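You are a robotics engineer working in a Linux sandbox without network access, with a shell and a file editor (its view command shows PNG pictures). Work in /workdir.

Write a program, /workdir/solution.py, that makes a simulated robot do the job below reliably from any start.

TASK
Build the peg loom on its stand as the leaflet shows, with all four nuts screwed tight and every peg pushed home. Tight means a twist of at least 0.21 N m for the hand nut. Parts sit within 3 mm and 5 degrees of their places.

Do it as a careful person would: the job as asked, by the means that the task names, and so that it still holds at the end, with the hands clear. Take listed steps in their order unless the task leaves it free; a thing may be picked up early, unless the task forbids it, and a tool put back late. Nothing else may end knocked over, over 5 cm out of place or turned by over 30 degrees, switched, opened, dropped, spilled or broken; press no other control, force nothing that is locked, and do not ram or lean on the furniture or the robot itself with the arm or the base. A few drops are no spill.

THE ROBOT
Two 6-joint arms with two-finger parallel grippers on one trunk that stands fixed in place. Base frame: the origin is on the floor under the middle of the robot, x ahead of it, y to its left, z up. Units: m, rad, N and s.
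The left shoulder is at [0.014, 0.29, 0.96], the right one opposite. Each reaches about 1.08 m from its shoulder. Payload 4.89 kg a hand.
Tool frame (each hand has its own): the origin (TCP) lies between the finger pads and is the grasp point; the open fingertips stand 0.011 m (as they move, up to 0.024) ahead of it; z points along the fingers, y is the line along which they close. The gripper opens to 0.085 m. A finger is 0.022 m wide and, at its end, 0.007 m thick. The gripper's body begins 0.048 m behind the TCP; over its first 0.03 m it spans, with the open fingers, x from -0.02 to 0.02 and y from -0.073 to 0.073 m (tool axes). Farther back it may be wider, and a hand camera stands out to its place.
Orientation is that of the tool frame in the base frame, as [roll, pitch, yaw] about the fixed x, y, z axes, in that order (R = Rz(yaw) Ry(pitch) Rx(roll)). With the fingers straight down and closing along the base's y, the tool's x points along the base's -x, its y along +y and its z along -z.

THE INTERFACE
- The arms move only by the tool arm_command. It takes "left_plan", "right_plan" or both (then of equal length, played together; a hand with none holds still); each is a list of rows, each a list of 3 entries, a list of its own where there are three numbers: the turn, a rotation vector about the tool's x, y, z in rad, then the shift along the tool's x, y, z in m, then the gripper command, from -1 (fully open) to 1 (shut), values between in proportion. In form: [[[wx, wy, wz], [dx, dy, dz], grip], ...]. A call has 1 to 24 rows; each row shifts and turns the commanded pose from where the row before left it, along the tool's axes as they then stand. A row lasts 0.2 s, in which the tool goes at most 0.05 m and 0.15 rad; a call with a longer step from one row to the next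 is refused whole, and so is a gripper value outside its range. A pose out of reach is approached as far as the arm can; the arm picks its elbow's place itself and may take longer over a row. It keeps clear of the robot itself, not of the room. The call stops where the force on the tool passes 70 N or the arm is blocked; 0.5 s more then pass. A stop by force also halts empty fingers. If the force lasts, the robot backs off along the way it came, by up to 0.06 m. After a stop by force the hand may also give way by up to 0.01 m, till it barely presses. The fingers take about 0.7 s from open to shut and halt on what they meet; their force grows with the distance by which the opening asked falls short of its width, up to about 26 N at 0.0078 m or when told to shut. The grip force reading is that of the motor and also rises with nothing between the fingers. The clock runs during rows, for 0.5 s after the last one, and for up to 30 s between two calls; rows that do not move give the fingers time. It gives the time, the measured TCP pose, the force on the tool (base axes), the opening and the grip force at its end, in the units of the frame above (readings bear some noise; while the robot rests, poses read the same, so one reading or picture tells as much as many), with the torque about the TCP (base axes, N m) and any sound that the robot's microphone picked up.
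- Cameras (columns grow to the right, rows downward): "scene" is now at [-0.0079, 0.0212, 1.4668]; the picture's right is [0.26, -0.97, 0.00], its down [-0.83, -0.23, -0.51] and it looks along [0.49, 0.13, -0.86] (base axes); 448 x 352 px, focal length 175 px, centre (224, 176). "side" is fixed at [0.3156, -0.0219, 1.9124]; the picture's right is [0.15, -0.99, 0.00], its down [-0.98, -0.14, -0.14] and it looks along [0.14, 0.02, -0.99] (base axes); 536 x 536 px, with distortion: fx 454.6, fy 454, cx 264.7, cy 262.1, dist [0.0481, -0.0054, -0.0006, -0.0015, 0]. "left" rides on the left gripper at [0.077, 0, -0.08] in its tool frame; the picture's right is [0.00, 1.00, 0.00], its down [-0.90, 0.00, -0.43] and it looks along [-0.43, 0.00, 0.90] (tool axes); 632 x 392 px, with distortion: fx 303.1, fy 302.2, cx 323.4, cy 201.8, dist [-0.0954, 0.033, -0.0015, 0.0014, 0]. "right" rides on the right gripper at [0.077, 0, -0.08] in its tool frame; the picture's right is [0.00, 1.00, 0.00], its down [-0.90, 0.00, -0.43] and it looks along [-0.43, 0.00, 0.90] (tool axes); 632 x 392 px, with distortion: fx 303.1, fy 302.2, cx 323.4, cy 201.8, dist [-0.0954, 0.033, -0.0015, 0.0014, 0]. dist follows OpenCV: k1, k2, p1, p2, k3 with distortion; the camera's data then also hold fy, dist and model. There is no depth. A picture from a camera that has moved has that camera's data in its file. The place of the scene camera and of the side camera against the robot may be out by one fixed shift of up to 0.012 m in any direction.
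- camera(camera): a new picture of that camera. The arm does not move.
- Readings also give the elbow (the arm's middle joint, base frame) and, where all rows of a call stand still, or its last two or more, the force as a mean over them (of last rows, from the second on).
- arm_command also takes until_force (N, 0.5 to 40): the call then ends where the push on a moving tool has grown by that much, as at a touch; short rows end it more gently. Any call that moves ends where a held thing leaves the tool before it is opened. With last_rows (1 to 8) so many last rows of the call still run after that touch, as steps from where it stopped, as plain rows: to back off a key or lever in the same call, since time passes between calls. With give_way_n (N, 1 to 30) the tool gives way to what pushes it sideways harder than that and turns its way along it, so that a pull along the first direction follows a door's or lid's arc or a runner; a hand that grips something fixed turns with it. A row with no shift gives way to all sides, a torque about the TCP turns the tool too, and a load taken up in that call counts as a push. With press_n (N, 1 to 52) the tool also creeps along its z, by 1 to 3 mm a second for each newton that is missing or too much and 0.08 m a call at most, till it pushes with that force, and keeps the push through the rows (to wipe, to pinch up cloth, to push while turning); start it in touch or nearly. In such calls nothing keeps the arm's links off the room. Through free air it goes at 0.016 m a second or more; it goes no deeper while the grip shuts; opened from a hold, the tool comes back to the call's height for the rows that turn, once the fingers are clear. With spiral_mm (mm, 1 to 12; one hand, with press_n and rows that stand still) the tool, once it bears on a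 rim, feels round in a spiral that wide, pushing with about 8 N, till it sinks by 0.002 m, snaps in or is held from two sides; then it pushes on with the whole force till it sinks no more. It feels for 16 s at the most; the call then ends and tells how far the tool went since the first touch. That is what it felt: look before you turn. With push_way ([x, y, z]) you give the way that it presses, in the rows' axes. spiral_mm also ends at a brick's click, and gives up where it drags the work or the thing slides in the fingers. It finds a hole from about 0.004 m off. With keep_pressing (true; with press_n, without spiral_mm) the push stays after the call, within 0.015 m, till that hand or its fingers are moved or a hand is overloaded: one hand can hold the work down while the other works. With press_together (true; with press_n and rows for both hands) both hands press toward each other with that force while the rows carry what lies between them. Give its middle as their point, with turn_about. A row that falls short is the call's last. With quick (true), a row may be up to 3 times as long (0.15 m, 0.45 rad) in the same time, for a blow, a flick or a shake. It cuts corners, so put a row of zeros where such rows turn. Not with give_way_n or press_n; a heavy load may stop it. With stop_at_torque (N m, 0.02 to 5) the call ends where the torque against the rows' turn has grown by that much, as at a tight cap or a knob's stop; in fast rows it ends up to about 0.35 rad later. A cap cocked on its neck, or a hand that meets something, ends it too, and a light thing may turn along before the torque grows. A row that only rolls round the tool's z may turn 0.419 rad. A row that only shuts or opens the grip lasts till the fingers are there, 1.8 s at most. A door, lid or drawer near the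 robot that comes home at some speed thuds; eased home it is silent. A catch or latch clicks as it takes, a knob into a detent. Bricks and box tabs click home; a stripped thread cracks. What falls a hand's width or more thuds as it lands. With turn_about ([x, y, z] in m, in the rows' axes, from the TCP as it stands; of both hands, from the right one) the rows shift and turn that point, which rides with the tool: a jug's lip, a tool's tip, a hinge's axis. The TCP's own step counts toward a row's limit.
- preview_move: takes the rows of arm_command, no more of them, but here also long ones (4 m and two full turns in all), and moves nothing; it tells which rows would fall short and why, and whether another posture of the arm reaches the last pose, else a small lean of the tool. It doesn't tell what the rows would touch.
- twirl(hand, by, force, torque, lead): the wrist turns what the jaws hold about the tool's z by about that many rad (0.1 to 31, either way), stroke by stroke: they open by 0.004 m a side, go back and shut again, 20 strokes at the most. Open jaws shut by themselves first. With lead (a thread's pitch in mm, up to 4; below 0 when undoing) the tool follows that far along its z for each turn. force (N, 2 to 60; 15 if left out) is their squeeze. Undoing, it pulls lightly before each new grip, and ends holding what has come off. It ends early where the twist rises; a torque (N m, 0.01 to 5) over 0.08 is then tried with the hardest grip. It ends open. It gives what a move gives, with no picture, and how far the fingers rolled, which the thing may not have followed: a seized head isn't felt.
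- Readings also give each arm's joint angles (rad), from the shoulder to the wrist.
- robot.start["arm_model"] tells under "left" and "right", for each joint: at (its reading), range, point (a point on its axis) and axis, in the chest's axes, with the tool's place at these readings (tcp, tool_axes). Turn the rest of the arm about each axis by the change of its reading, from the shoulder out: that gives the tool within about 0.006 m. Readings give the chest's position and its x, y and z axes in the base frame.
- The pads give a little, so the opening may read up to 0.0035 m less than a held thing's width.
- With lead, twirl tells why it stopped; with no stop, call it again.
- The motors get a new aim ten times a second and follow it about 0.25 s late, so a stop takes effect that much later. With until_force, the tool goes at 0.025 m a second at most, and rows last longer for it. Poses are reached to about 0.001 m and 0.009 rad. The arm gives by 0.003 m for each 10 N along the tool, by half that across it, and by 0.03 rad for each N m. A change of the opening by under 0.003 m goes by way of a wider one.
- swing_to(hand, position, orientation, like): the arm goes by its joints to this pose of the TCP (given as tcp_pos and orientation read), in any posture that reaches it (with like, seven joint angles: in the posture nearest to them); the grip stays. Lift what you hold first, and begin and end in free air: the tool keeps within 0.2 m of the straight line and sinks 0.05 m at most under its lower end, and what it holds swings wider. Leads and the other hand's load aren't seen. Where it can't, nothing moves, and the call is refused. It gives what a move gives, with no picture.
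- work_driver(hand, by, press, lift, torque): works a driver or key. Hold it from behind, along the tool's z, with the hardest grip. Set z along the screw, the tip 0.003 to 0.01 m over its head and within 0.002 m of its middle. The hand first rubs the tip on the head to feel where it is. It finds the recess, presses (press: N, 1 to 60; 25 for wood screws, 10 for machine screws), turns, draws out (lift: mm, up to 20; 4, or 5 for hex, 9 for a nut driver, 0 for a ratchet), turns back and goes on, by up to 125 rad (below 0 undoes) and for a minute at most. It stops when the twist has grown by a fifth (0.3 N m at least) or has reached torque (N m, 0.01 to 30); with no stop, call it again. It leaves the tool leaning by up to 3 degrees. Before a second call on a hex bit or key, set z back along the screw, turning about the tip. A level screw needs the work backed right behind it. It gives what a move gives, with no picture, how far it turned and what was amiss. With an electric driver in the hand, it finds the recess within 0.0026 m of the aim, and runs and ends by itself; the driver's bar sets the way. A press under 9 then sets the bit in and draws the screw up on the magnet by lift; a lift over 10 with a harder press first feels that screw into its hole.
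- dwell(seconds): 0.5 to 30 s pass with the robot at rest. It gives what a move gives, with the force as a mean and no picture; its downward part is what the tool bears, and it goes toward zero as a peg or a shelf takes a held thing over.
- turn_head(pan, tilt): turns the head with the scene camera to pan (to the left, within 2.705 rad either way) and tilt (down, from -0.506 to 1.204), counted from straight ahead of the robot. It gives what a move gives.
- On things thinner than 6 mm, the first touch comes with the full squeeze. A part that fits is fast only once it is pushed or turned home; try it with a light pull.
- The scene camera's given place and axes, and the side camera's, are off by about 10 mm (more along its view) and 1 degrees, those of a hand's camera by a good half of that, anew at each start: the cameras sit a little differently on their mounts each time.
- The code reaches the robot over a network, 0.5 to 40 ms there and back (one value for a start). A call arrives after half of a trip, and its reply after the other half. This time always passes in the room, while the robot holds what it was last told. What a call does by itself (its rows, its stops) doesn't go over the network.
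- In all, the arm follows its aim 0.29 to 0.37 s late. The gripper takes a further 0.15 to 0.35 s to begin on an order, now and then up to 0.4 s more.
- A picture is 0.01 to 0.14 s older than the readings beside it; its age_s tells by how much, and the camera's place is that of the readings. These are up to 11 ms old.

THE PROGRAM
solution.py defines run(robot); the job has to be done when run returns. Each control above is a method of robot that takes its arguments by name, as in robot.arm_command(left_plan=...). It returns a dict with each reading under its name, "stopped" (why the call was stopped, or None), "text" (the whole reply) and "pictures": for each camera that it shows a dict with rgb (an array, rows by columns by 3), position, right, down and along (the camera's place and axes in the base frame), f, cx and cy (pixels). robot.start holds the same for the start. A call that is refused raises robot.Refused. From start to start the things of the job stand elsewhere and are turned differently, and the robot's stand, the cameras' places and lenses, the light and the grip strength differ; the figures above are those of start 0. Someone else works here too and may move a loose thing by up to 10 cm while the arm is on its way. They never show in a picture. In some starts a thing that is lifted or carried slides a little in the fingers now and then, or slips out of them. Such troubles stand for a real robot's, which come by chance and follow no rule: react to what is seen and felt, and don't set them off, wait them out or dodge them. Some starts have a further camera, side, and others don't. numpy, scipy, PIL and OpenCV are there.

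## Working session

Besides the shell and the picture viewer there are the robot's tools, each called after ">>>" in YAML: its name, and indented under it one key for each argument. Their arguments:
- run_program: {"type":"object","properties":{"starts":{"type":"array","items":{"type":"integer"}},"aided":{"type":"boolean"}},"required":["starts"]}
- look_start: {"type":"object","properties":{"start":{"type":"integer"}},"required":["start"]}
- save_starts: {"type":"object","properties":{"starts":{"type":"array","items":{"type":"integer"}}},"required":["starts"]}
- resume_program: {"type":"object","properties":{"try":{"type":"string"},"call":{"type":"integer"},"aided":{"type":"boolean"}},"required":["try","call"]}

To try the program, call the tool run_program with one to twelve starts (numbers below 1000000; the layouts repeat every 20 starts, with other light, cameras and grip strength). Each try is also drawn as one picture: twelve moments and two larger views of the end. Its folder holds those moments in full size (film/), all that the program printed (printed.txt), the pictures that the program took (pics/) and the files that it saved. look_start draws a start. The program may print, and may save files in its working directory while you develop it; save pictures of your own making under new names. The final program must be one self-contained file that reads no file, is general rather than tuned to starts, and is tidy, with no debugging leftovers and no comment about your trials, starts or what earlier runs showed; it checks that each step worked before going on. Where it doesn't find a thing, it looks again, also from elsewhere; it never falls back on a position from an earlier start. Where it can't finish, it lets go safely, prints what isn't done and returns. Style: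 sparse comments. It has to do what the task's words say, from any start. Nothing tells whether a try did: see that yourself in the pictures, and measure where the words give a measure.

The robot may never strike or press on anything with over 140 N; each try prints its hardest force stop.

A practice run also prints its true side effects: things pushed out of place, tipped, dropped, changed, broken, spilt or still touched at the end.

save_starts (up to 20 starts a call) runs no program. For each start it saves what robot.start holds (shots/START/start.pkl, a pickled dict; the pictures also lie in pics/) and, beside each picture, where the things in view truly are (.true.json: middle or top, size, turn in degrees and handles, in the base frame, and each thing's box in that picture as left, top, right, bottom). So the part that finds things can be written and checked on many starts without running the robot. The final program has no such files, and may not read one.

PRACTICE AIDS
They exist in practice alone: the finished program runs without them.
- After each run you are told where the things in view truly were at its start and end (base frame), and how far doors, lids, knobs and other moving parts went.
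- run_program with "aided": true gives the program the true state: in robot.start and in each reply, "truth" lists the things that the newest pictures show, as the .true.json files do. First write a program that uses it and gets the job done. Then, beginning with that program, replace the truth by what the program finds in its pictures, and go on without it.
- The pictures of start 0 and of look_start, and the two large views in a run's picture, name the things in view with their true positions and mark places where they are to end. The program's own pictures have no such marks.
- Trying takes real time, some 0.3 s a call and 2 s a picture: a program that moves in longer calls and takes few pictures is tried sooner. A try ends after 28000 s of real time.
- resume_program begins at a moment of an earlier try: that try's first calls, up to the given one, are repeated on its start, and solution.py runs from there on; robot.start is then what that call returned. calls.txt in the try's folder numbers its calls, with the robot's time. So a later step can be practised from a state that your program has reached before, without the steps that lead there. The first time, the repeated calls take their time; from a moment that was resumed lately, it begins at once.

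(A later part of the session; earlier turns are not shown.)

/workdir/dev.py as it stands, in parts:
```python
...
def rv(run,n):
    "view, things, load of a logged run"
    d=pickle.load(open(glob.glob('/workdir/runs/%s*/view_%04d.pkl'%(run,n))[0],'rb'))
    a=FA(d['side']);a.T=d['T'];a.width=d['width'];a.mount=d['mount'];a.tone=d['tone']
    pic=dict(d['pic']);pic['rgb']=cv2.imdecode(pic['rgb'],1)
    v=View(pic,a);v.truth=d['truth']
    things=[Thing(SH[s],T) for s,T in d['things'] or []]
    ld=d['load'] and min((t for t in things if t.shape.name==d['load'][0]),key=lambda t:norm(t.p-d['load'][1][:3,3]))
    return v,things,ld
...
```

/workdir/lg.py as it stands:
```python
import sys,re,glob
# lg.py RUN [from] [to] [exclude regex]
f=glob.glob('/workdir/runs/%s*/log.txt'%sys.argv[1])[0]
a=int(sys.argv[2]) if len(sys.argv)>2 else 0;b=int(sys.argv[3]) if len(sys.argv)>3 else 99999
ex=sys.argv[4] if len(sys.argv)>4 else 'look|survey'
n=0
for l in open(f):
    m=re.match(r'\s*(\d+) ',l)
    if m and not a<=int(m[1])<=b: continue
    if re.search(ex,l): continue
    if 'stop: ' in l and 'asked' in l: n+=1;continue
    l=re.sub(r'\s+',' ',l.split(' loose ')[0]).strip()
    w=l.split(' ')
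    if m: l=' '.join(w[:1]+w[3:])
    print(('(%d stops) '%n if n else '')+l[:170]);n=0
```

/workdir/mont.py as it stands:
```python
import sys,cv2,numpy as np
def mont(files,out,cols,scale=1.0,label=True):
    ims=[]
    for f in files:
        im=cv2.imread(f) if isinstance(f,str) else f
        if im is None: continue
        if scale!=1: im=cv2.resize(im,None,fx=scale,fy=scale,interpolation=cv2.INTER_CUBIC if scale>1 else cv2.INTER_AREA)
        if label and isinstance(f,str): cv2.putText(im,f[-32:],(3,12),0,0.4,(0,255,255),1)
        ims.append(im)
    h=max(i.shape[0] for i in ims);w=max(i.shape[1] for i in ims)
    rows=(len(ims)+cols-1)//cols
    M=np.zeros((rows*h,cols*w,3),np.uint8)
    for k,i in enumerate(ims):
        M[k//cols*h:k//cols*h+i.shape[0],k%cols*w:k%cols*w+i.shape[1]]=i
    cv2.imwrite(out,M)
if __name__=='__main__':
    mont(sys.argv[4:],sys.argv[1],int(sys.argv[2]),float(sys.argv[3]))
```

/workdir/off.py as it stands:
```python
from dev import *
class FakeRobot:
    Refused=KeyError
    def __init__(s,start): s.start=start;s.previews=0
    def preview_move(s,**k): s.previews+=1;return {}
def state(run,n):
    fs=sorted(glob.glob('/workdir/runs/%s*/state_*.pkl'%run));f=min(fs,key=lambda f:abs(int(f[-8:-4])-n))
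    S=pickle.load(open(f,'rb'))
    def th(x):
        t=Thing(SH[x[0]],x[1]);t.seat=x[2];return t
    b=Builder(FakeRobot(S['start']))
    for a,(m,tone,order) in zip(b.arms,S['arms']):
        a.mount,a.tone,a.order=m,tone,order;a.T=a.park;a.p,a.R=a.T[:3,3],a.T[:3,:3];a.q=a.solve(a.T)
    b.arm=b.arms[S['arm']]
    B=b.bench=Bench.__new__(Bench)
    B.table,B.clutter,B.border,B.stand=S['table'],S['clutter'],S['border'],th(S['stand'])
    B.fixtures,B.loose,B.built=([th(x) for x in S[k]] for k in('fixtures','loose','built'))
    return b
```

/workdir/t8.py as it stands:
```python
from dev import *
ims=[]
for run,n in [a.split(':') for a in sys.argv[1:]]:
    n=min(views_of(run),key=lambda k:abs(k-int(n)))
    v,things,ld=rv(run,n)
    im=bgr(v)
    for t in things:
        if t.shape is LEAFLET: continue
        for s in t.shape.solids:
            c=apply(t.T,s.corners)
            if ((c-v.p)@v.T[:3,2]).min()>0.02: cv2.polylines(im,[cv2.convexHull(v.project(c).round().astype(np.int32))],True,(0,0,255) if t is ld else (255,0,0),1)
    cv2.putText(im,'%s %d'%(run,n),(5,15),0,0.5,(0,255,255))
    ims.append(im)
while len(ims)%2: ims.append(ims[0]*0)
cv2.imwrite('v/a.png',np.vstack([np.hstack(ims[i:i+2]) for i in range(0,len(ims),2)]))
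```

>>> save_starts:
  starts: [100,101,102,103,104,105,106,107,108,109,110,111,112,113,114,115,116,117,118,119]

```text
shots/100: start.pkl, pics/000_scene.true.json, pics/000_right.true.json, pics/000_left.true.json, pics/000_side.true.json
shots/101: start.pkl, pics/000_scene.true.json, pics/000_right.true.json, pics/000_left.true.json, pics/000_side.true.json
shots/102: start.pkl, pics/000_scene.true.json, pics/000_right.true.json, pics/000_left.true.json, pics/000_side.true.json
shots/103: start.pkl, pics/000_scene.true.json, pics/000_right.true.json, pics/000_left.true.json, pics/000_side.true.json
shots/104: start.pkl, pics/000_scene.true.json, pics/000_right.true.json, pics/000_left.true.json, pics/000_side.true.json
shots/105: start.pkl, pics/000_scene.true.json, pics/000_right.true.json, pics/000_left.true.json, pics/000_side.true.json
shots/106: start.pkl, pics/000_scene.true.json, pics/000_right.true.json, pics/000_left.true.json, pics/000_side.true.json
shots/107: start.pkl, pics/000_scene.true.json, pics/000_right.true.json, pics/000_left.true.json, pics/000_side.true.json
shots/108: start.pkl, pics/000_scene.true.json, pics/000_right.true.json, pics/000_left.true.json, pics/000_side.true.json
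shots/109: start.pkl, pics/000_scene.true.json, pics/000_right.true.json, pics/000_left.true.json, pics/000_side.true.json
shots/110: start.pkl, pics/000_scene.true.json, pics/000_right.true.json, pics/000_left.true.json, pics/000_side.true.json
shots/111: start.pkl, pics/000_scene.true.json, pics/000_right.true.json, pics/000_left.true.json, pics/000_side.true.json
shots/112: start.pkl, pics/000_scene.true.json, pics/000_right.true.json, pics/000_left.true.json, pics/000_side.true.json
shots/113: start.pkl, pics/000_scene.true.json, pics/000_right.true.json, pics/000_left.true.json, pics/000_side.true.json
shots/114: start.pkl, pics/000_scene.true.json, pics/000_right.true.json, pics/000_left.true.json, pics/000_side.true.json
shots/115: start.pkl, pics/000_scene.true.json, pics/000_right.true.json, pics/000_left.true.json, pics/000_side.true.json
shots/116: start.pkl, pics/000_scene.true.json, pics/000_right.true.json, pics/000_left.true.json, pics/000_side.true.json
shots/117: start.pkl, pics/000_scene.true.json, pics/000_right.true.json, pics/000_left.true.json, pics/000_side.true.json
shots/118: start.pkl, pics/000_scene.true.json, pics/000_right.true.json, pics/000_left.true.json, pics/000_side.true.json
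shots/119: start.pkl, pics/000_scene.true.json, pics/000_right.true.json, pics/000_left.true.json, pics/000_side.true.json
```

```bash
cd /workdir && python t8.py 034_start21:319 034_start21:335 034_start21:353 034_start21:363 034_start21:367 034_start21:369; python lg.py 034_start21 316 415 'survey|loom' | head -70
```

```text
316 look left 51
316 seated q0.91 m0.75 n68 [-0.03 -0.79 0. ]
316 install nut [ 82. -100.] built 5
317 take left nut at [ 371.48 -223.46 748.79] slack 0.014
319 look left 52
325 width [0.]
325 ! take the nut was not caught squarely
325 ! install the nut was not caught squarely
325 PRINT trying again: the nut was not caught squarely
325 free_hand
327 search
330 look left 53
333 look left 54
336 look left 55
336 update
336 install nut [ 82. -100.] built 5
336 take left nut at [ 460.69 -210.76 748.79] slack 0.014
338 look left 56
344 width [30.7]
346 sound: ['heard: thud']
346 DROPPED nut [563.3 -3.8 877.2]
347 ! install the nut has slipped out
347 PRINT trying again: the nut has slipped out
347 free_hand
349 search
351 look left 57
353 look left 58
355 look left 59
355 update
357 look left 60
359 look left 61
359 astray [ 0.25 471.65 -177.1 836.3 ]
361 look left 62
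363 look left 63
365 look left 64
365 update
367 look left 65
369 look left 66
369 astray [ 0.71 372.69 181.65 740.9 ]
369 install nut [ 82. -100.] built 5
369 rescue
378 rough width [12.2 31.08]
380 set_down
388 search
391 look left 67
394 look left 68
397 look left 69
397 update
399 look left 70
403 look left 71
403 astray [0.]
405 look left 72
407 look left 73
409 look left 74
409 update
411 look left 75
413 look left 76
413 astray [ 0.82 332.19 161.82 738.44]
413 install nut [ 82. -100.] built 5
413 rescue
413 ! rescue the fingers can not get at the nut
413 ! install the fingers can not get at the nut
413 PRINT trying again: the fingers can not get at the nut
413 free_hand
415 search
```

View /workdir/v/a.png

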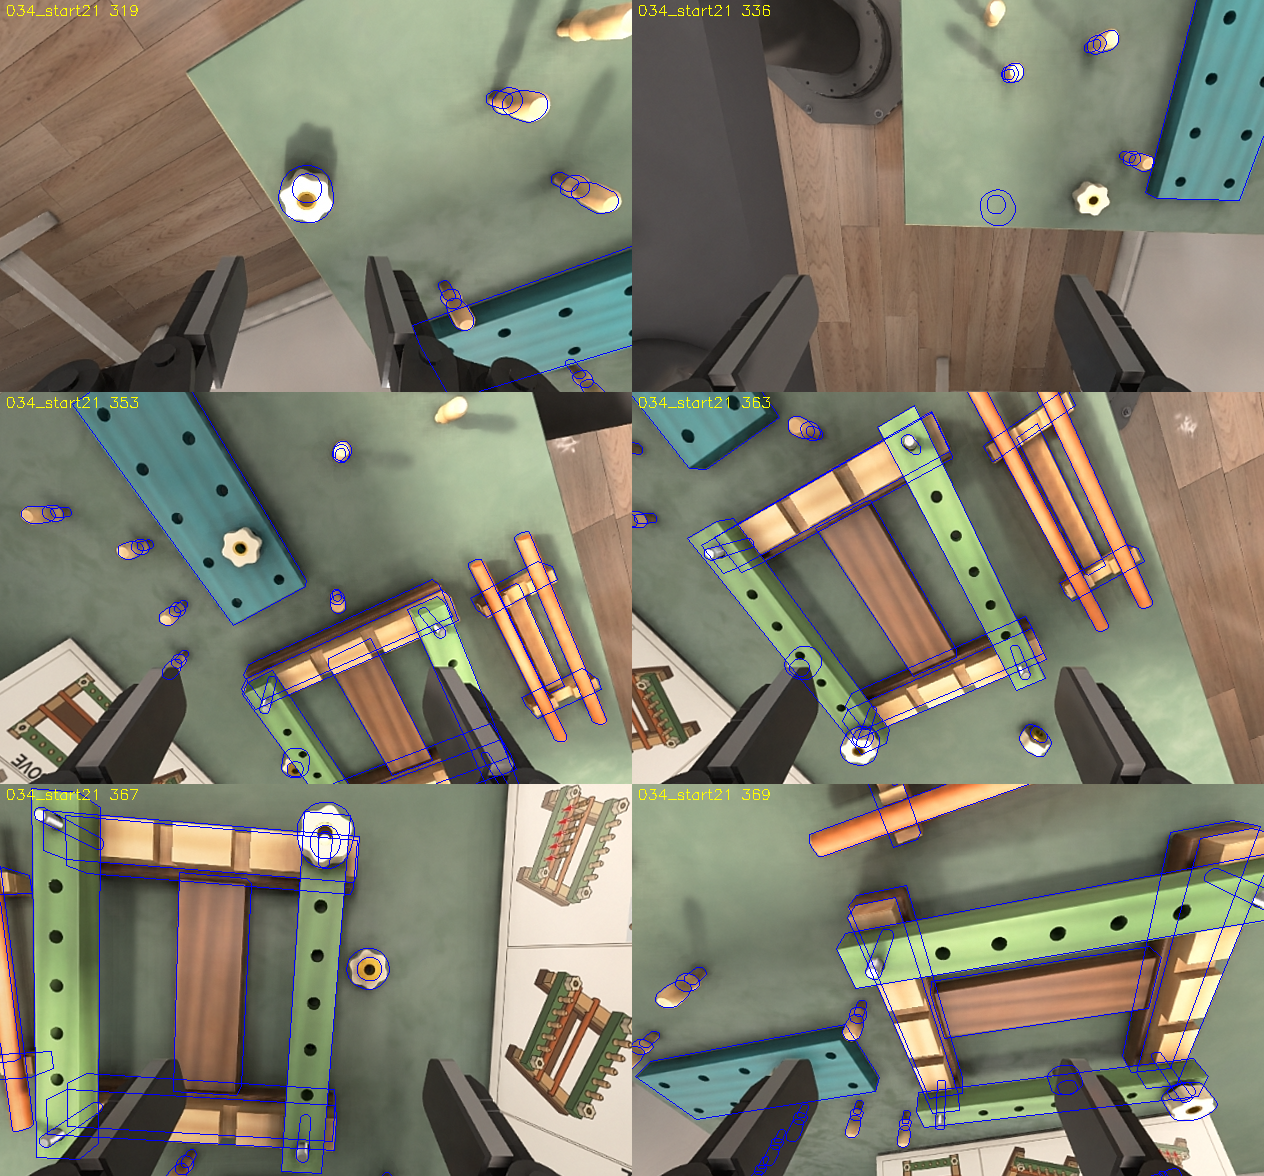

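```bash
cd /workdir && grep -h -B3 -A1 "slipped\|left the" runs/03[0-4]_start{0,42,55,46,47,49}/log.txt 2>/dev/null | grep -v look | cut -c1-170 | head -70; echo; python lg.py 034_start55 100 9999 'look|survey|stroke' | cut -c1-150 | head -70
```

```text
 730 1324 2163 install nut [ -82. -100.] built 7 loose ro ro nu pe pe pe pe pe pe pe pe pe pe 
 732 1324 2164 take left nut at [ 299.98 -127.23  748.57] slack 0.014
 743 1345 2184    stop: stopped in row 15 (left hand): the held thing left the tool; the commanded pose is now the measured one {}
 743 1345 2184  ! install stopped in row 15 (left hand): the held thing left the tool; the commanded pose is now the measured one
 743 1345 2184 PRINT trying again: stopped in row 15 (left hand): the held thing left the tool; the commanded pose is now the measured one
 743 1345 2184 recover 
--
  96  241  432 take left bar at [443.79 354.5  748.61] slack 0.014
 104  256  442    width  [28.1]
 106  260  444    stop: stopped in row 8 (left hand): the held thing left the tool; the commanded pose is now the measured one {}
 106  260  444    sound: ['heard: thud']
 106  260  444  ! install the bar has slipped out
 106  260  444 PRINT trying again: the bar has slipped out
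 106  260  444 free_hand 
--
 450  847 1011 install bar [-82.   0.] built 3 loose ro ro nu nu nu nu pe pe pe pe pe pe pe pe pe pe ba 
 450  847 1011 rescue 
 456  862 1024    rough width  [18.1 28. ]
 457  864 1026    stop: stopped in row 7 (left hand): the held thing left the tool; the commanded pose is now the measured one {}
 457  864 1026  ! rescue the bar has slipped out
 457  864 1026  ! install the bar has slipped out
 457  864 1026 PRINT trying again: the bar has slipped out
 457  864 1026 free_hand 
--
 499  944 1119 rescue 
 507  962 1136    rough width  [18.1 28. ]
 509  966 1142 set_down 
 510  968 1145    stop: stopped in row 9 (left hand): the held thing left the tool; the commanded pose is now the measured one {}
 510  968 1145  ! set_down the bar has slipped out
 510  968 1145  ! rescue the bar has slipped out
 510  968 1145  ! install the bar has slipped out
 510  968 1145 PRINT trying again: the bar has slipped out
 510  968 1145 PRINT stopped: gave up on a bar
--
 165  345  607 take left nut at [530.14  41.65 748.5 ] slack 0.014
 171  357  615    width  [30.8]
 174  361  619    stop: stopped in row 9 (left hand): the held thing left the tool; the commanded pose is now the measured one {}
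 174  361  619    sound: ['heard: thud']
 174  361  619  ! install the nut has slipped out
 174  361  619 PRINT trying again: the nut has slipped out
 174  361  619 free_hand 
--
  79  198  555 take left rail at [337.3  472.43 748.78] slack 0.014
  85  210  565    width  [26.1]
  86  212  567  ! install the rail has slipped out
  86  212  567 PRINT trying again: the rail has slipped out
  86  212  567 free_hand 
--
  45  120  312 take left rail at [790.96 244.48 748.94] slack 0.014
  53  170  350    width  [26.1]
  55  174  353    stop: stopped in row 8 (left hand): the held thing left the tool; the commanded pose is now the measured one {}
  55  174  353  ! install the rail has slipped out
  55  174  353 PRINT trying again: the rail has slipped out
  55  174  353 free_hand 

103 width [28.]
106 hold q0.76 m0.90 n178 [-0.48 0. 0.12 -7.85]
106 loom w0.68 q0.82 m0.73 n479 [-0.01 0.19 1.26]
106 guide q0.81 m0.50 n247 [0.1 0.23 2.72]
112 above [ 0.41 -0.27 -3.32 -1.61 -5.04]
114 insert [ 0.21 -0.47 0.09 -0.2 0.4 8.2 ]
121 loom w0.71 q0.83 m0.72 n587 [-0.03 -0.13 -0.18]
121 seated q0.89 m0.97 n257 [-0.02 0.95 0. ]
121 install bar [-82. 0.] built 3
121 take left bar at [1044.33 309.21 748.55] slack 0.014
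129 width [28.]
132 hold q0.60 m0.57 n230 [-0.52 0. -0.28 -7.86]
132 loom w0.46 q0.69 m0.79 n582 [0.7 0.27 5.79]
132 guide q0.87 m0.50 n176 [-0.83 -0.48 -0.89]
135 above [-0.11 -0.01 -0.89 -4.42 -1.28]
141 insert [-0.01 -0.21 1.43 -0.6 -3.4 7. ]
148 loom w0.52 q0.75 m0.77 n629 [-0.33 0.26 -0.42]
148 seated q0.41 m0.15 n226 [-6.95 -4.9 0. ]
148 ! install the bar is not in its place
148 PRINT trying again: the bar is not in its place
148 free_hand
150 search
156 update
156 loom w0.72 q0.84 m0.67 n1801 [ 0.08 -0.27 -0.84]
160 astray [ 1.32 659.8 100.8 790.24]
160 install bar [-82. 0.] built 3
160 rescue
168 rough width [28.1 28.06]
170 set_down
(1 stops) 177 search
183 update
183 install bar [-82. 0.] built 3
183 take left bar at [811.81 358.75 748.55] slack 0.014
190 width [28.]
193 hold q0.71 m0.93 n178 [-0.02 -0. -0.42 -6.65]
193 loom w0.55 q0.89 m0.52 n581 [-0.13 0.14 -2.81]
193 guide q0.84 m0.50 n187 [-0.06 0.18 -0.36]
199 above [ 0.17 0.68 -3.82 -1. 3.51]
201 insert [-0.03 0.28 0.52 -2.1 1.5 6.9 ]
207 loom w0.65 q0.89 m0.56 n734 [-0.12 -0.04 0.27]
207 seated q0.81 m0.97 n256 [-0.27 0.62 0. ]
207 install nut [ 82. 100.] built 4
207 take left nut at [ 644.64 -125.01 748.55] slack 0.014
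216 width [31.]
219 hold q0.35 m0.74 n75 [ 0. -0. 0.81 0. ]
219 loom w0.59 q0.68 m0.65 n573 [ 0.05 0.33 -0.11]
219 guide q0.59 m0.50 n17 [-0.01 -0.66 0. ]
224 above [-0.27 0.46 -3.42 -1.5 2.6 ]
226 insert [-0.37 0.56 7. 2.1 1.3 3.7 ]
227 first turn [-0.87 0.56 6.1 3.8 -0.8 1.1 3.2 ]
233 loom w0.66 q0.80 m0.75 n481 [-0.52 0.04 -1.78]
233 seated q0.91 m0.89 n64 [-0.06 -0.08 0. ]
233 tighten
233 take left nut at [865.78 57.73 811.4 ] slack 0.014
240 width [31.]
290 snug [ 4. 3. 5. 6. 6. 8. 8. 9. 12. 16. 22. 16. 30. 26. 25.]
295 loom w0.59 q0.74 m0.85 n502 [ 0.19 0.72 -8.3 ]
295 seated q0.91 m0.89 n64 [-0.35 0.43 0. ]
295 install nut [ 82. -100.] built 5
295 take right nut at [ 592.63 -209.37 748.55] slack 0.014
305 width [30.9]
308 hold q0.38 m0.93 n79 [0. 0. 0.93 0. ]
308 loom w0.45 q0.58 m0.97 n556 [0.64 0.58 5.41]
308 guide q0.64 m0.50 n17 [ 0.12 -0.86 0. ]
311 above [-0.29 -0.23 2.93 3.16 0.89]
312 insert [-0.69 -0.13 7.5 -0.5 -0.5 4.5 ]
313 first turn [-0.49 -0.93 6.3 5.3 -1.2 -2.6 4.6 ]
319 loom w0.80 q0.87 m0.88 n598 [ 0.39 -0.82 3.81]
319 seated q0.87 m0.89 n64 [-0.42 -0.62 0. ]
319 tighten
```

```bash
cd /workdir && grep -h "snug\|not get" runs/034*/log.txt | cut -c1-220; python lg.py 034_start22 150 9999 'look|survey|stroke' | cut -c1-150 | head -50; python lg.py 034_start47 150 260 'look|survey|stroke' | cut -c1-150 | head -40
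```

```text
 240  528 1080    snug  [ 1.  1.  9.  8.  6.  6.  6.  9. 13. 15. 17. 28. 15. 17.]
 244  534 1090  ! tighten the nut does not get tight
 244  534 1090 PRINT trying again: the nut does not get tight
 268  580 1142    snug  [40. 43.]
 364  763 1470    snug  [ 5.  7.  4.  6.  6.  2. 11. 14.  9.  9. 28. 24. 33. 32.]
 310  668 1255    snug  [ 2.  6.  7.  3.  6.  7. 10.  2.  9. 22. 24. 23. 32. 36.]
 413  902 1566  ! rescue the fingers can not get at the nut
 413  902 1566  ! install the fingers can not get at the nut
 413  902 1566 PRINT trying again: the fingers can not get at the nut
 435  976 1665  ! rescue the fingers can not get at the nut
 435  976 1665  ! install the fingers can not get at the nut
 435  976 1665 PRINT trying again: the fingers can not get at the nut
 457 1045 1756  ! rescue the fingers can not get at the nut
 457 1045 1756  ! install the fingers can not get at the nut
 457 1045 1756 PRINT trying again: the fingers can not get at the nut
 479 1110 1842  ! rescue the fingers can not get at the nut
 479 1110 1842  ! install the fingers can not get at the nut
 479 1110 1842 PRINT trying again: the fingers can not get at the nut
 501 1171 1929  ! rescue the fingers can not get at the nut
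 501 1171 1929  ! install the fingers can not get at the nut
 501 1171 1929 PRINT trying again: the fingers can not get at the nut
 523 1234 2006  ! rescue the fingers can not get at the nut
 523 1234 2006  ! install the fingers can not get at the nut
 523 1234 2006 PRINT trying again: the fingers can not get at the nut
 545 1299 2084  ! rescue the fingers can not get at the nut
 545 1299 2084  ! install the fingers can not get at the nut
 545 1299 2084 PRINT trying again: the fingers can not get at the nut
 567 1369 2168  ! rescue the fingers can not get at the nut
 567 1369 2168  ! install the fingers can not get at the nut
 567 1369 2168 PRINT trying again: the fingers can not get at the nut
 589 1439 2244  ! rescue the fingers can not get at the nut
 589 1439 2244  ! install the fingers can not get at the nut
 589 1439 2244 PRINT trying again: the fingers can not get at the nut
 250  514 1043    snug  [ 7.  4.  6.  4.  4.  6. 10. 11.  7. 16. 24. 25. 28. 16. 30. 25. 24.]
 342  691 1338    snug  [ 4.  3.  5.  4.  4.  4.  9.  9.  7. 17. 16. 23. 30. 39.]
 433  856 1619    snug  [ 4.  1.  5.  4.  2.  4.  9. 10. 15. 20. 21. 28. 27. 33. 24. 28.]
 516 1019 1923    snug  [ 0.  5.  5.  1.  2.  6. 10. 10.  6. 13. 20. 22. 26. 27. 32. 22. 25.]
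 290  645 1212    snug  [ 4.  3.  5.  6.  6.  8.  8.  9. 12. 16. 22. 16. 30. 26. 25.]
 375  821 1506    snug  [ 1.  4.  4.  8.  5.  7.  9. 12. 17. 10. 19. 24. 19. 28. 34.]
153 width [11.8]
155 DROPPED rod [412.4 209.6 845.9]
156 ! install the rod has slipped out
156 PRINT trying again: the rod has slipped out
156 free_hand
158 search
166 update
166 loom w0.72 q0.84 m0.81 n2587 [-0.34 -0.21 -3.68]
166 install rod [26. 0.] built 4
167 take left rod at [243.25 150.96 757.84] slack 0.014
(1 stops) 173 ! take the fingers met something beside the rod
173 ! install the fingers met something beside the rod
173 PRINT trying again: the fingers met something beside the rod
173 free_hand
175 search
184 update
184 install rod [26. 0.] built 4
185 take left rod at [244.11 150.61 757.84] slack 0.014
191 width [12.2]
194 hold q0.89 m0.50 n85 [0. 0.03 5.05 0. ]
194 loom w0.48 q0.69 m0.54 n629 [-0.33 0.17 0.44]
197 above [ 0.42 -0.1 0.59 0.02 1.95]
198 insert [ 0.62 -0.7 7.45 1.1 2. 4. ]
199 hold q0.68 m0.50 n75 [-0.02 0.01 -9.27 0. ]
200 spiral [ 2.72 -0.9 14.21 1.3 1.7 1.8 ]
201 harder [ 3.12 -1.2 13.81 2.5 1.8 5.9 ]
205 DROPPED rod [448.6 230.5 841.3]
206 ! install the rod has slipped out
206 PRINT trying again: the rod has slipped out
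206 free_hand
208 search
216 update
216 loom w0.71 q0.83 m0.80 n2665 [ 0.06 -0.36 -1.27]
216 install rod [26. 0.] built 4
216 rescue
223 rough width [11.8 12. ]
225 set_down
225 ! set_down no free place for the rod
225 ! rescue no free place for the rod
225 ! install no free place for the rod
225 PRINT trying again: no free place for the rod
225 free_hand
226 set_down
226 ! set_down no free place for the rod
226 ! free_hand no free place for the rod
226 PRINT trying again: no free place for the rod
226 free_hand
227 set_down
227 ! set_down no free place for the rod
227 ! free_hand no free place for the rod
151 above [ 0.24 0.81 -3.64 -5.51 -3.08]
154 insert [ 0.64 0.01 -0.08 -1. 0.4 8. ]
159 loom w0.82 q0.90 m0.84 n733 [ 0.45 -0. -2.61]
159 seated q0.90 m0.97 n270 [-1.03 1.03 0. ]
159 install peg [ 82. -62.] built 4
171 relay
176 take left peg at [507.58 123.27 746.51] slack 0.014
183 width [12.8]
184 set_down
(1 stops) 189 install peg [ 82. -62.] built 4
193 overturn
193 take left peg at [521.27 482.3 746.51] slack 0.014
201 width [12.7]
202 set_down
(1 stops) 208 search
214 update
214 loom w0.72 q0.83 m0.87 n777 [-0.98 0.53 -2.73]
214 install peg [ 82. -62.] built 4
214 take left peg at [520.72 482.46 759.51] slack 0.014
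222 width [13.]
225 hold q0.42 m0.50 n43 [-0. -0. 0.55 0. ]
225 loom w0.65 q0.82 m0.85 n561 [ 0.69 0.1 -4.17]
225 guide q0.95 m0.97 n147 [0.58 0.08 3.36]
233 above [ 0.39 -0.12 -2.06 -4.1 3.7 ]
236 insert [ 0.39 -0.62 -0.55 -0.9 1. 7.7 ]
237 harder [ 0.49 -0.62 -0.65 -2.5 1. 10.1 ]
243 loom w0.49 q0.80 m0.77 n650 [ 0.26 -0.41 0.86]
243 seated q0.70 m0.50 n38 [ 0.6 -0.37 0. ]
243 install peg [ 82. -31.] built 5
243 ! install no
243 PRINT trying again: no
243 free_hand
245 search
251 update
251 loom w0.76 q0.86 m0.74 n2627 [-0.51 -0.04 1.29]
251 install peg [ 82. -31.] built 5
251 ! install no
251 PRINT trying again: no
251 free_hand
253 search
```

```bash
cd /workdir && grep -h "| sd" runs/*/log.txt | cut -c1-260 | head -24; sed -n 225,246p runs/034_start0/calls.txt | cut -c1-250; python lg.py 034_start0 160 275 'look|survey' | cut -c1-150
```

```text
 317  596 1032 flats q -1.16..1.33 T 1 2 0 2 2 2 0 2 4 3 0 5 8 10 9 0 0 12 24 25 24 20 14 1 27 25 | sd 0.02 | w 32.0 32.0 32.0 32.0 32.0 32.0 32.0 31.5 30.8 31.3 31.9 31.6 31.2
 367  652 1157 undo q 1.47..1.11 T -15 -18 0 -8 -2 -2 -13 -22 -15 -9 | sd 0.05 | w 32.0 32.0 31.4 31.4 30.8
 446  735 1346 peaks q -1.15..0.21 T 6 14 17 29 27 29 22 20 15 6 14 29 23 20 21 13 1 7 | sd 0.04 | w 32.1 30.9 30.9 32.0 32.0 31.4 31.6 32.0 31.8
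 556 1055 1777 undo q 2.58..2.21 T -3 -5 -4 -5 1 1 -13 -11 -10 -8 | sd 0.06 | w 32.0 31.6 31.6 30.8 30.8
 674 1260 2075 pressed q -1.71..0.57 T 3 2 4 4 6 6 8 13 11 8 18 32 42 18 21 22 22 53 36 26 | sd 0.00 | w 31.9 31.9 31.9 31.9 31.5 30.7 31.3 32.1 31.0 31.6
 722 1312 2154 undo q 0.51..0.15 T -8 -14 2 12 9 11 6 -12 -15 -27 | sd 0.09 | w 32.2 31.5 31.3 31.0 31.4
 851 1604 2644 more q 2.33..2.78 T 2 3 1 4 2 5 4 2 2 2 2 2 | sd 0.02 | w 32.0 32.0 32.0 32.0 32.0 32.0
 323  570 1005 flats q -1.32..1.18 T 2 3 4 2 4 5 7 14 8 4 21 12 3 14 22 25 0 12 25 25 22 20 26 18 12 4 | sd 0.03 | w 32.0 32.0 32.0 32.0 31.5 30.9 31.4 31.9 31.5 30.6 31.2 31.4 31.4
 371  622 1138 undo q 0.78..0.41 T 8 -6 -20 -20 -15 -20 -14 -12 -16 2 | sd 0.07 | w 30.9 30.5 31.0 31.0 31.0
 451  702 1319 peaks q -1.82..-0.45 T 8 4 16 22 18 22 19 23 17 8 2 -5 22 24 19 5 14 3 | sd 0.05 | w 32.2 31.4 31.2 31.7 32.0 31.8 30.8 31.7 32.4
 560 1021 1764 undo q 1.12..0.76 T -7 -6 -6 -3 3 -5 -12 -15 -12 -18 | sd 0.05 | w 32.2 31.6 31.3 30.9 30.9
 685 1220 2062 pressed q -1.35..0.93 T 3 2 2 2 2 5 6 10 6 1 26 24 22 13 10 23 45 36 24 16 | sd 0.00 | w 32.2 32.2 32.2 32.2 31.5 31.0 31.6 31.7 31.4 32.1
 732 1266 2136 undo q 0.77..0.42 T -9 -2 -4 -3 3 -2 -14 -17 -11 -16 | sd 0.10 | w 31.9 31.8 31.1 30.7 31.2
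 873 1599 2687 more q 2.03..2.48 T 1 4 1 0 -4 3 4 4 1 2 0 0 | sd 0.02 | w 32.1 32.1 32.1 32.1 32.1 32.1
225 507.9 s arm_command
226 509.8 s arm_command
227 511.1 s arm_command
228 512.3 s arm_command
229 513.7 s arm_command
230 515.0 s arm_command
231 516.2 s arm_command
232 517.5 s arm_command
233 518.8 s arm_command
234 520.0 s arm_command
235 521.3 s arm_command
236 522.6 s arm_command
237 523.8 s arm_command
238 525.1 s arm_command
239 526.4 s arm_command
240 527.6 s arm_command
241 529.1 s arm_command
242 530.6 s arm_command
243 532.3 s arm_command
244 534.3 s arm_command
245 536.0 s arm_command
246 538.1 s arm_command
161 above [-0.18 -0.37 0.98 1.6 0.14]
163 insert [-0.18 0.03 7.29 -0.7 1.4 5.6 ]
164 first turn [-0.58 -0.47 6.39 4.5 -2.5 1.4 3.2 ]
170 loom w0.69 q0.79 m0.85 n706 [-0.55 0.1 -8.69]
170 seated q0.87 m0.90 n66 [ 1.19 -0.18 0. ]
170 tighten
170 take left nut at [574.28 209.9 811.31] slack 0.014
180 width [30.9]
187 stroke 0 [ 0.2 0.6 5.81 5.66 30.6 5.24 0.01]
194 stroke 0 [ 0.3 0.5 4.21 4.62 30.8 5.24 0.02]
199 stroke 0 [ 0.8 0.6 2.71 3.58 30.8 5.24 0.01]
206 stroke 0 [-0.8 0.5 1.81 2.54 30.9 5.24 0.01]
213 stroke 0 [-0.1 0.1 2.91 1.49 30.7 5.24 0.04]
219 stroke 0 [ 2.3 -0.2 0.21 0.45 30.8 5.24 -0.01]
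226 stroke 0 [ 0.4 0.1 -0.49 0.16 30.9 1.47 0.02]
240 snug [ 1. 1. 9. 8. 6. 6. 6. 9. 13. 15. 17. 28. 15. 17.]
240 stroke 0 [ 0.4 -0.4 -0.89 0.01 30.9 0.74 0.17]
244 ! tighten the nut does not get tight
244 PRINT trying again: the nut does not get tight
244 free_hand
246 search
252 update
252 loom w0.66 q0.80 m0.86 n2355 [ -0.63 0.22 -11.09]
252 tighten
252 take left nut at [573.56 209.39 804.61] slack 0.014
263 width [30.8]
268 snug [40. 43.]
268 stroke 0 [ 0.5 -0.5 1.11 0. 31.2 0.09 0.43]
273 loom w0.46 q0.76 m0.77 n646 [-0.21 -0.37 8.53]
273 seated q0.84 m0.90 n66 [ 0.93 -0.72 0. ]
273 install nut [ 82. -100.] built 5
274 take left nut at [328.16 -42.64 748.6 ] slack 0.014
```

```bash
cd /workdir && grep -h -A3 "twirl" runs/*/log.txt | cut -c1-420 | head -40; sed -n 60,140p x3.py
```

```text
 272  580  557 twirl 0.25 ['head pan, tilt: [0.38, 1.087]', 'fingers rolled: 3.002', 'strokes: 2']
 275  584  561    look left 4
 275  584  562    loom w0.24 q0.58 m0.51 n700 [-0.06  0.33 -0.92]
 275  584  562 twirl SEE stand 1.612 nut rel 0.237 q0.07
 282  618  594 twirl 0.4 ['head pan, tilt: [0.38, 1.087]', 'fingers rolled: 3.002', 'strokes: 3']
 285  622  599    look left 5
 285  622  601    loom w0.27 q0.55 m0.50 n729 [ 0.81 -0.27 -4.62]
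 285  622  601 twirl SEE stand 1.612 nut rel 0.208 q0.06
--
 490  875 1518 twirl {'by': 31, 'lead': 1.25, 'torque': 0.3} took 65 z 4.6 q 2.68 ['fingers rolled: 15.708', 'strokes: 6'] {'stopped': None, 'fingers rolled': 15.708, 'strokes': 6}
 491  929 1581 twirl {'by': 12, 'lead': 1.25, 'torque': 0.3} took 54 z 2.1 q 2.10 ['fingers rolled: 12.008', 'strokes: 5'] {'stopped': None, 'fingers rolled': 12.008, 'strokes': 5}
 494  933 1586    look left 45
 494  933 1586    loom w0.66 q0.82 m0.76 n740 [ 0.08 -0.15 -0.27]
 494  933 1586 twirl.3 SEE stand -0.061 nut rel 0.284 q0.80
 500  943 1593    grip angle to lobe -0.52
 501  968 1632 twirl {'by': 3, 'lead': 1.25, 'torque': 0.3} took 25 z -0.7 q 1.84 ['fingers rolled: 3.002', 'strokes: 3'] {'stopped': None, 'fingers rolled': 3.002, 'strokes': 3}
 504  972 1635    look left 46
 504  972 1636    loom w0.73 q0.81 m0.86 n672 [-0.08  0.52 -5.45]
 504  972 1636 twirl.3 again SEE stand -0.067 nut rel 0.165 q0.84
 508  979 1641    grip angle to lobe 0.52
 509 1004 1675    stop: the twist at the wrist rose to the torque asked for {'hand': 'left', 'by': 3, 'lead': 1.25, 'torque': 0.45}
 509 1004 1675 twirl {'by': 3, 'lead': 1.25, 'torque': 0.45} took 26 z -1.9 q 2.34 ['fingers rolled: 2.339', 'strokes: 3', 'stopped: the twist at the wrist rose to the torque asked for'] {'stopped': 'the twist at the wrist rose to the torque asked for', 'fingers rolled': 2.339, 'strokes': 3}
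 512 1008 1679    look left 47
 512 1008 1679    loom w0.66 q0.78 m0.81 n771 [-0.11  0.06  4.48]
 512 1008 1679 twirl.45 SEE stand -0.062 nut rel -0.115 q0.86
 515 1014 1683    grip angle to lobe 0.52
 556 1055 1777 undo q 2.58..2.21 T -3 -5 -4 -5 1 1 -13 -11 -10 -8 | sd 0.06 | w 32.0 31.6 31.6 30.8 30.8
 559 1059 1783    look left 48
--
 796 1495 2392 twirl {'by': 31, 'lead': 1.25, 'torque': 0.25} took 65 z 4.4 q 2.61 ['fingers rolled: 15.533', 'strokes: 6'] {'stopped': None, 'fingers rolled': 15.533, 'strokes': 6}
 797 1548 2491 twirl {'by': 12, 'lead': 1.25, 'torque': 0.25} took 53 z 2.6 q 2.05 ['fingers rolled: 12.008', 'strokes: 5'] {'stopped': None, 'fingers rolled': 12.008, 'strokes': 5}
 800 1551 2496    look left 64
 800 1551 2497    loom w0.72 q0.87 m0.82 n467 [-0.46 -0.16 -0.21]
 800 1551 2497 twirl.25 SEE stand -0.063 nut rel -0.291 q0.84
 802 1556 2500    grip angle to lobe 0.52
 851 1604 2644 more q 2.33..2.78 T 2 3 1 4 2 5 4 2 2 2 2 2 | sd 0.02 | w 32.0 32.0 32.0 32.0 32.0 32.0
 854 1608 2649    look left 65
--
 498  847 1505 twirl {'by': 31, 'lead': 1.25, 'torque': 0.3} took 64 z 4.6 q 2.60 ['fingers rolled: 15.533', 'strokes: 6'] {'stopped': None, 'fingers rolled': 15.533, 'strokes': 6}
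 499  899 1573 twirl {'by': 12, 'lead': 1.25, 'torque': 0.3} took 52 z 3.4 q 2.05 ['fingers rolled: 12.008', 'strokes: 5'] {'stopped': None, 'fingers rolled': 12.008, 'strokes': 5}
        goal, height = pose([*nut.p[:2], arm.p[2]]), nut.seat[2, 3]
        while nut.seat[2, 3] > NUT_SEAT + stop + 1e-5:
            if arm.q[5] > high - 0.05:
                arm.grip(self.width + 0.011)
                self.twist(low - arm.q[5])
                arm.settle(pose(goal[:3, 3] + (nut.seat[2, 3] - height) * Z, turn(swing(arm.R[:, 2], -Z)) @ arm.R), 0.0007, 3)
                arm.grip(0)
            start = arm.q[5]
            ok = self.twist(min(high - start, (nut.seat[2, 3] - NUT_SEAT - stop) / PITCH * 2 * np.pi + 0.02), stop_at_torque=0.12)
            nut.seat = shifted(nut.seat, -PITCH * (arm.q[5] - start) / (2 * np.pi) * Z)
            log('  stroke %.2f w %.1f left %.2f' % (arm.q[5] - start, 1000 * arm.width, 1000 * (nut.seat[2, 3] - NUT_SEAT)), ok)
            if not ok and nut.seat[2, 3] < NUT_SEAT + 0.0006:
                break

    if k == 1:
        run_down(0.0002)
        see('near', np.pi / 6, -1.5)
        arm.grip(0)
        series('flats', 0.1, 26, 2)
        r = PROXY.dwell(seconds=1.0)
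        log('dwell', [l for l in r['text'].split('\n') if side in l])
        see('after', np.pi / 6)
        arm.grip(0)
        series('undo', -0.04, 10)
        see('undone', 0, -1.5)
        arm.grip(0)
        series('peaks', 0.08, 18)
        see('after')
    elif k == 2:
        twirl(by=31, lead=1.25, torque=0.3)
        twirl(by=12, lead=1.25, torque=0.3)
        see('twirl.3', np.pi / 6)
        twirl(by=3, lead=1.25, torque=0.3)
        see('twirl.3 again', np.pi / 6)
        twirl(by=3, lead=1.25, torque=0.45)
        see('twirl.45', np.pi / 6)
        arm.grip(0)
        series('undo', -0.04, 10)
        see('undone')
    elif k == 3:
        run_down(0.0002)
        see('near', np.pi / 6, -1.5)
        arm.grip(0)
        series('pressed', 0.12, 20, 1, press_n=10)
        see('after', np.pi / 6)
        arm.grip(0)
        series('undo', -0.04, 10)
        see('undone')
    else:
        twirl(by=31, lead=1.25, torque=0.25)
        twirl(by=12, lead=1.25, torque=0.25)
        see('twirl.25', np.pi / 6)
        arm.grip(0)
        series('more', 0.04, 12)
        see('after')
        raise SystemExit
    arm.step(shifted(arm.T, 0.05 * Z))
    nut.seat = pose([*nut.seat[:2, 3], NUT_SEAT])
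    bench.place_stand(bench.stand.T)
    return True


Builder.tighten = tighten
```

```bash
cd /workdir && python t8.py 034_start22:169 034_start22:184 034_start22:194 034_start22:218 034_start55:148 034_start55:156; python lg.py 034_start5 40 999 'look|survey|stroke|loom|above|guide' | cut -c1-130 | head -90
```

```text
45 update
45 install rail [ 0. 100.] built 0
45 take left rail at [790.99 244.42 748.55] slack 0.014
54 width [26.1]
57 hold q0.74 m0.94 n203 [ 0.53 -0. 0.99 30.56]
62 insert [ 0.67 -0.14 1.38 2.3 -0.9 8. ]
69 seated q0.94 m0.95 n176 [ 1.01 -1.07 0. ]
69 install rail [ 0. -100.] built 1
69 take left rail at [882.3 318.21 748.55] slack 0.014
76 width [26.1]
79 hold q0.65 m0.90 n205 [ 0.53 0. -0.74 0.76]
85 insert [ 0.22 0.34 0.44 -2.3 1.4 8.3 ]
92 seated q0.95 m0.95 n197 [ 0.5 -0.16 0. ]
92 install bar [82. 0.] built 2
92 take left bar at [879.65 236.38 748.55] slack 0.014
103 width [28.]
106 hold q0.76 m0.90 n178 [-0.48 0. 0.12 -7.85]
114 insert [ 0.21 -0.47 0.09 -0.2 0.4 8.2 ]
121 seated q0.89 m0.97 n257 [-0.02 0.95 0. ]
121 install bar [-82. 0.] built 3
121 take left bar at [1044.33 309.21 748.55] slack 0.014
129 width [28.]
132 hold q0.60 m0.57 n230 [-0.52 0. -0.28 -7.86]
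141 insert [-0.01 -0.21 1.43 -0.6 -3.4 7. ]
148 seated q0.41 m0.15 n226 [-6.95 -4.9 0. ]
148 ! install the bar is not in its place
148 PRINT trying again: the bar is not in its place
148 free_hand
150 search
156 update
160 astray [ 1.32 659.8 100.8 790.24]
160 install bar [-82. 0.] built 3
160 rescue
168 rough width [28.1 28.06]
170 set_down
(1 stops) 177 search
183 update
183 install bar [-82. 0.] built 3
183 take left bar at [811.81 358.75 748.55] slack 0.014
190 width [28.]
193 hold q0.71 m0.93 n178 [-0.02 -0. -0.42 -6.65]
201 insert [-0.03 0.28 0.52 -2.1 1.5 6.9 ]
207 seated q0.81 m0.97 n256 [-0.27 0.62 0. ]
207 install nut [ 82. 100.] built 4
207 take left nut at [ 644.64 -125.01 748.55] slack 0.014
216 width [31.]
219 hold q0.35 m0.74 n75 [ 0. -0. 0.81 0. ]
226 insert [-0.37 0.56 7. 2.1 1.3 3.7 ]
227 first turn [-0.87 0.56 6.1 3.8 -0.8 1.1 3.2 ]
233 seated q0.91 m0.89 n64 [-0.06 -0.08 0. ]
233 tighten
233 take left nut at [865.78 57.73 811.4 ] slack 0.014
240 width [31.]
290 snug [ 4. 3. 5. 6. 6. 8. 8. 9. 12. 16. 22. 16. 30. 26. 25.]
295 seated q0.91 m0.89 n64 [-0.35 0.43 0. ]
295 install nut [ 82. -100.] built 5
295 take right nut at [ 592.63 -209.37 748.55] slack 0.014
305 width [30.9]
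308 hold q0.38 m0.93 n79 [0. 0. 0.93 0. ]
312 insert [-0.69 -0.13 7.5 -0.5 -0.5 4.5 ]
313 first turn [-0.49 -0.93 6.3 5.3 -1.2 -2.6 4.6 ]
319 seated q0.87 m0.89 n64 [-0.42 -0.62 0. ]
319 tighten
319 take right nut at [711.39 -68.29 811.1 ] slack 0.014
325 width [30.7]
375 snug [ 1. 4. 4. 8. 5. 7. 9. 12. 17. 10. 19. 24. 19. 28. 34.]
382 seated q0.85 m0.75 n66 [-0. -1.07 0. ]
382 audit
388 audit []
388 withdraw
390 PRINT not done: 2 x nut not tight
390 end
```

View /workdir/v/a.png

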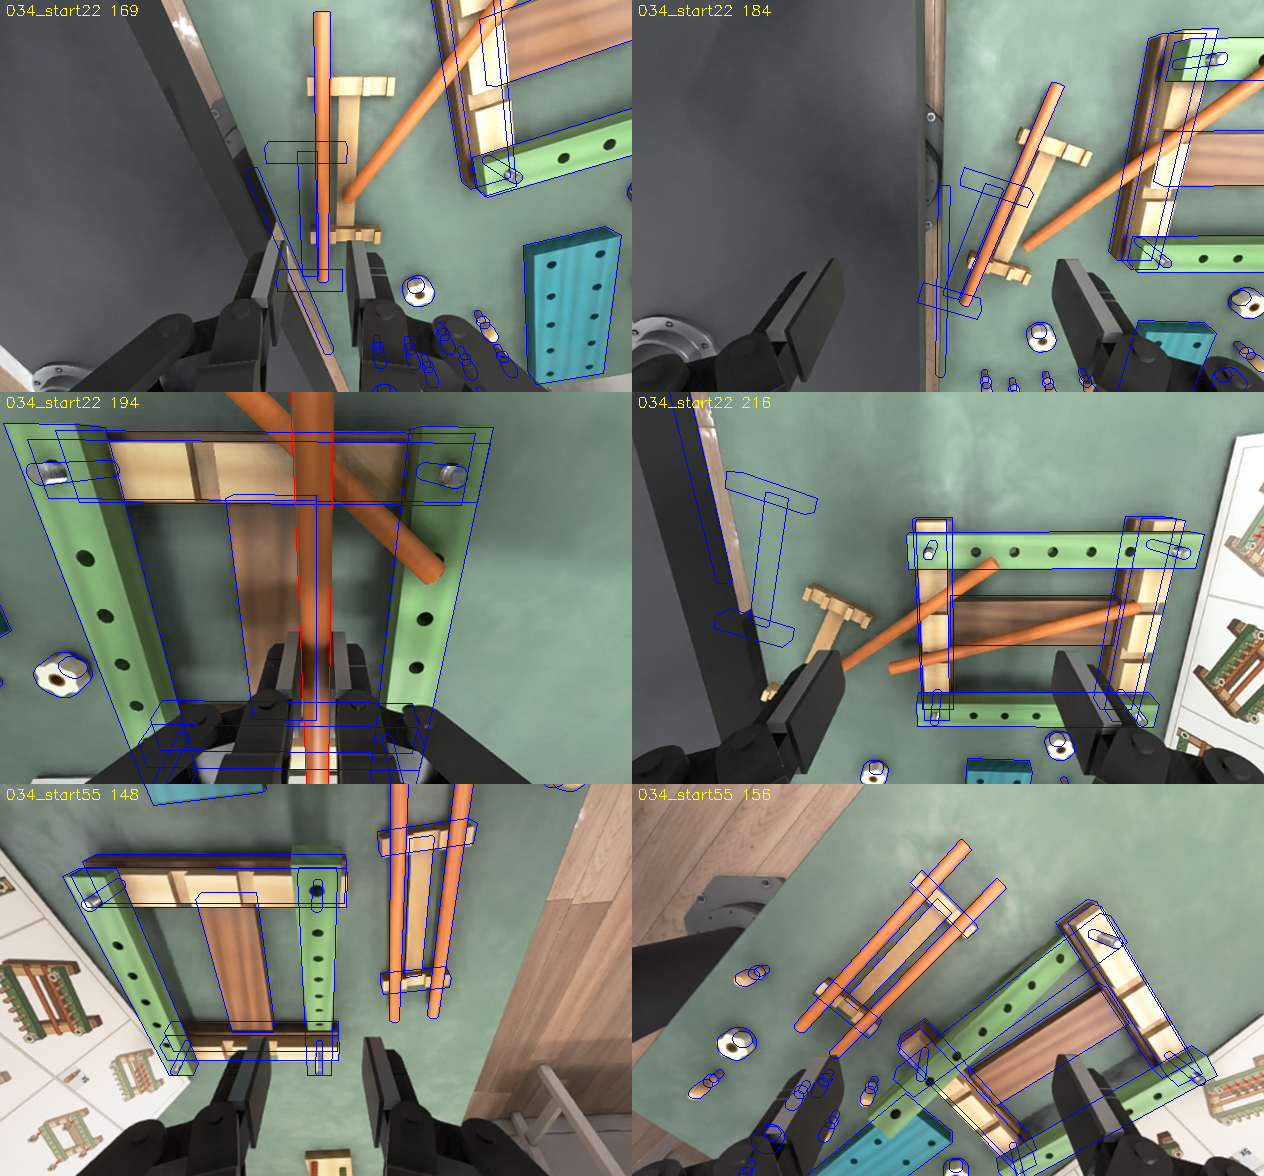

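```bash
cd /workdir && sed -i "s#^f=glob.glob('/workdir/runs/%s\*/log.txt'%sys.argv\[1\])\[0\]#f=sorted(glob.glob('/workdir/runs/%s*/log.txt'%sys.argv[1]),key=len)[0]#" lg.py && sed -i "s#runs/%s\*/view#runs/%s/view#g" dev.py && sed -i "s#runs/%s\*/state#runs/%s/state#" off.py && python lg.py 034_start5 40 999 'look|survey|stroke|loom|above|guide|PRINT|free_hand|update' | cut -c1-110 | head -90; python lg.py 034_start42 78 125 'look|survey|stroke|loom|above|guide|PRINT|free_hand|update' | cut -c1-110
```

```text
53 install rail [ 0. 100.] built 0
54 take left rail at [390.11 381.81 748.66] slack 0.014
63 width [26.]
65 DROPPED rail [463.1 219.8 878.3]
66 ! install the rail has slipped out
68 search
79 astray [ 1.19 437.42 205.83 762.61]
79 install rail [ 0. 100.] built 0
79 rescue
87 rough width [26.1 26.56]
89 set_down
(1 stops) 96 search
102 install rail [ 0. 100.] built 0
103 take left rail at [336.77 515.74 748.66] slack 0.014
110 width [25.9]
113 hold q0.64 m0.89 n203 [-0.25 0. -0.57 -3.59]
119 insert [ 1.18 -0.08 0.27 -3.7 0.4 11.4 ]
124 seated q0.95 m0.96 n211 [ 0.45 -0.48 0. ]
124 install rail [ 0. -100.] built 1
124 take left rail at [684.77 516.81 748.66] slack 0.014
132 width [26.]
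134 sound: ['heard: thud']
134 DROPPED rail [484. 218.4 876.4]
135 ! install the rail has slipped out
137 search
147 astray [ 1.12 483.94 218.25 765.34]
147 install rail [ 0. -100.] built 1
147 rescue
154 rough width [26.2 26.17]
156 set_down
(1 stops) 163 search
169 install rail [ 0. -100.] built 1
169 take left rail at [685.33 493.03 748.66] slack 0.014
178 width [26.3]
181 hold q0.61 m0.89 n203 [-0.3 -0. -0.73 -5.08]
186 insert [ 0.4 0.49 0.53 -2.1 3.2 7.9 ]
192 seated q0.88 m0.96 n214 [-0.25 0.69 0. ]
192 install bar [82. 0.] built 2
193 take left bar at [394.26 438.88 748.66] slack 0.014
201 width [28.]
203 DROPPED bar [490.3 331.8 878.6]
204 ! install the bar has slipped out
206 search
212 install bar [82. 0.] built 2
212 take left bar at [495.68 601.1 748.66] slack 0.014
220 width [27.9]
223 hold q0.64 m0.91 n167 [ 0.47 0. -0.74 2.57]
231 insert [-0.04 0.03 0.74 -2.2 0.4 8.3 ]
237 seated q0.97 m0.97 n269 [0.77 0.59 0. ]
237 install bar [-82. 0.] built 3
243 top q0.69 m0.72 n526 [0.3 0.12 0.25]
244 overturn
244 take left bar at [439.7 393.89 753.66] slack 0.014
250 width [18.1]
251 set_down
(1 stops) 257 search
263 install bar [-82. 0.] built 3
263 take left bar at [459.62 466.94 748.66] slack 0.014
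270 width [27.8]
272 DROPPED bar [403.3 252.3 880.7]
273 ! install the bar has slipped out
275 search
283 install bar [-82. 0.] built 3
283 rescue
290 rough width [28.1 28. ]
292 set_down
(1 stops) 299 search
306 install bar [-82. 0.] built 3
306 take left bar at [460.62 467.13 748.66] slack 0.014
313 width [28.1]
316 hold q0.81 m0.92 n166 [ -0.32 0. -0.24 -11.35]
322 insert [ 0.29 -0.34 0.24 -1.4 0.6 8.6 ]
328 seated q0.86 m0.97 n272 [-0.5 1.24 0. ]
328 audit
334 audit []
334 withdraw
335 end
78 seated q0.96 m0.95 n204 [0.59 0.45 0. ]
78 install rail [ 0. -100.] built 1
79 take left rail at [337.3 472.43 748.78] slack 0.014
85 width [26.1]
86 ! install the rail has slipped out
88 search
97 install rail [ 0. -100.] built 1
98 take left rail at [338.14 469.96 748.78] slack 0.014
106 width [25.9]
109 hold q0.40 m0.81 n217 [ 0.66 -0. 0.02 -1.91]
115 insert [ 0.01 -0.18 -0.1 -1.8 -0.5 8.1 ]
122 seated q0.96 m0.95 n204 [-0.53 0.54 0. ]
122 install bar [82. 0.] built 2
122 take left bar at [402.54 407.72 748.78] slack 0.014
```

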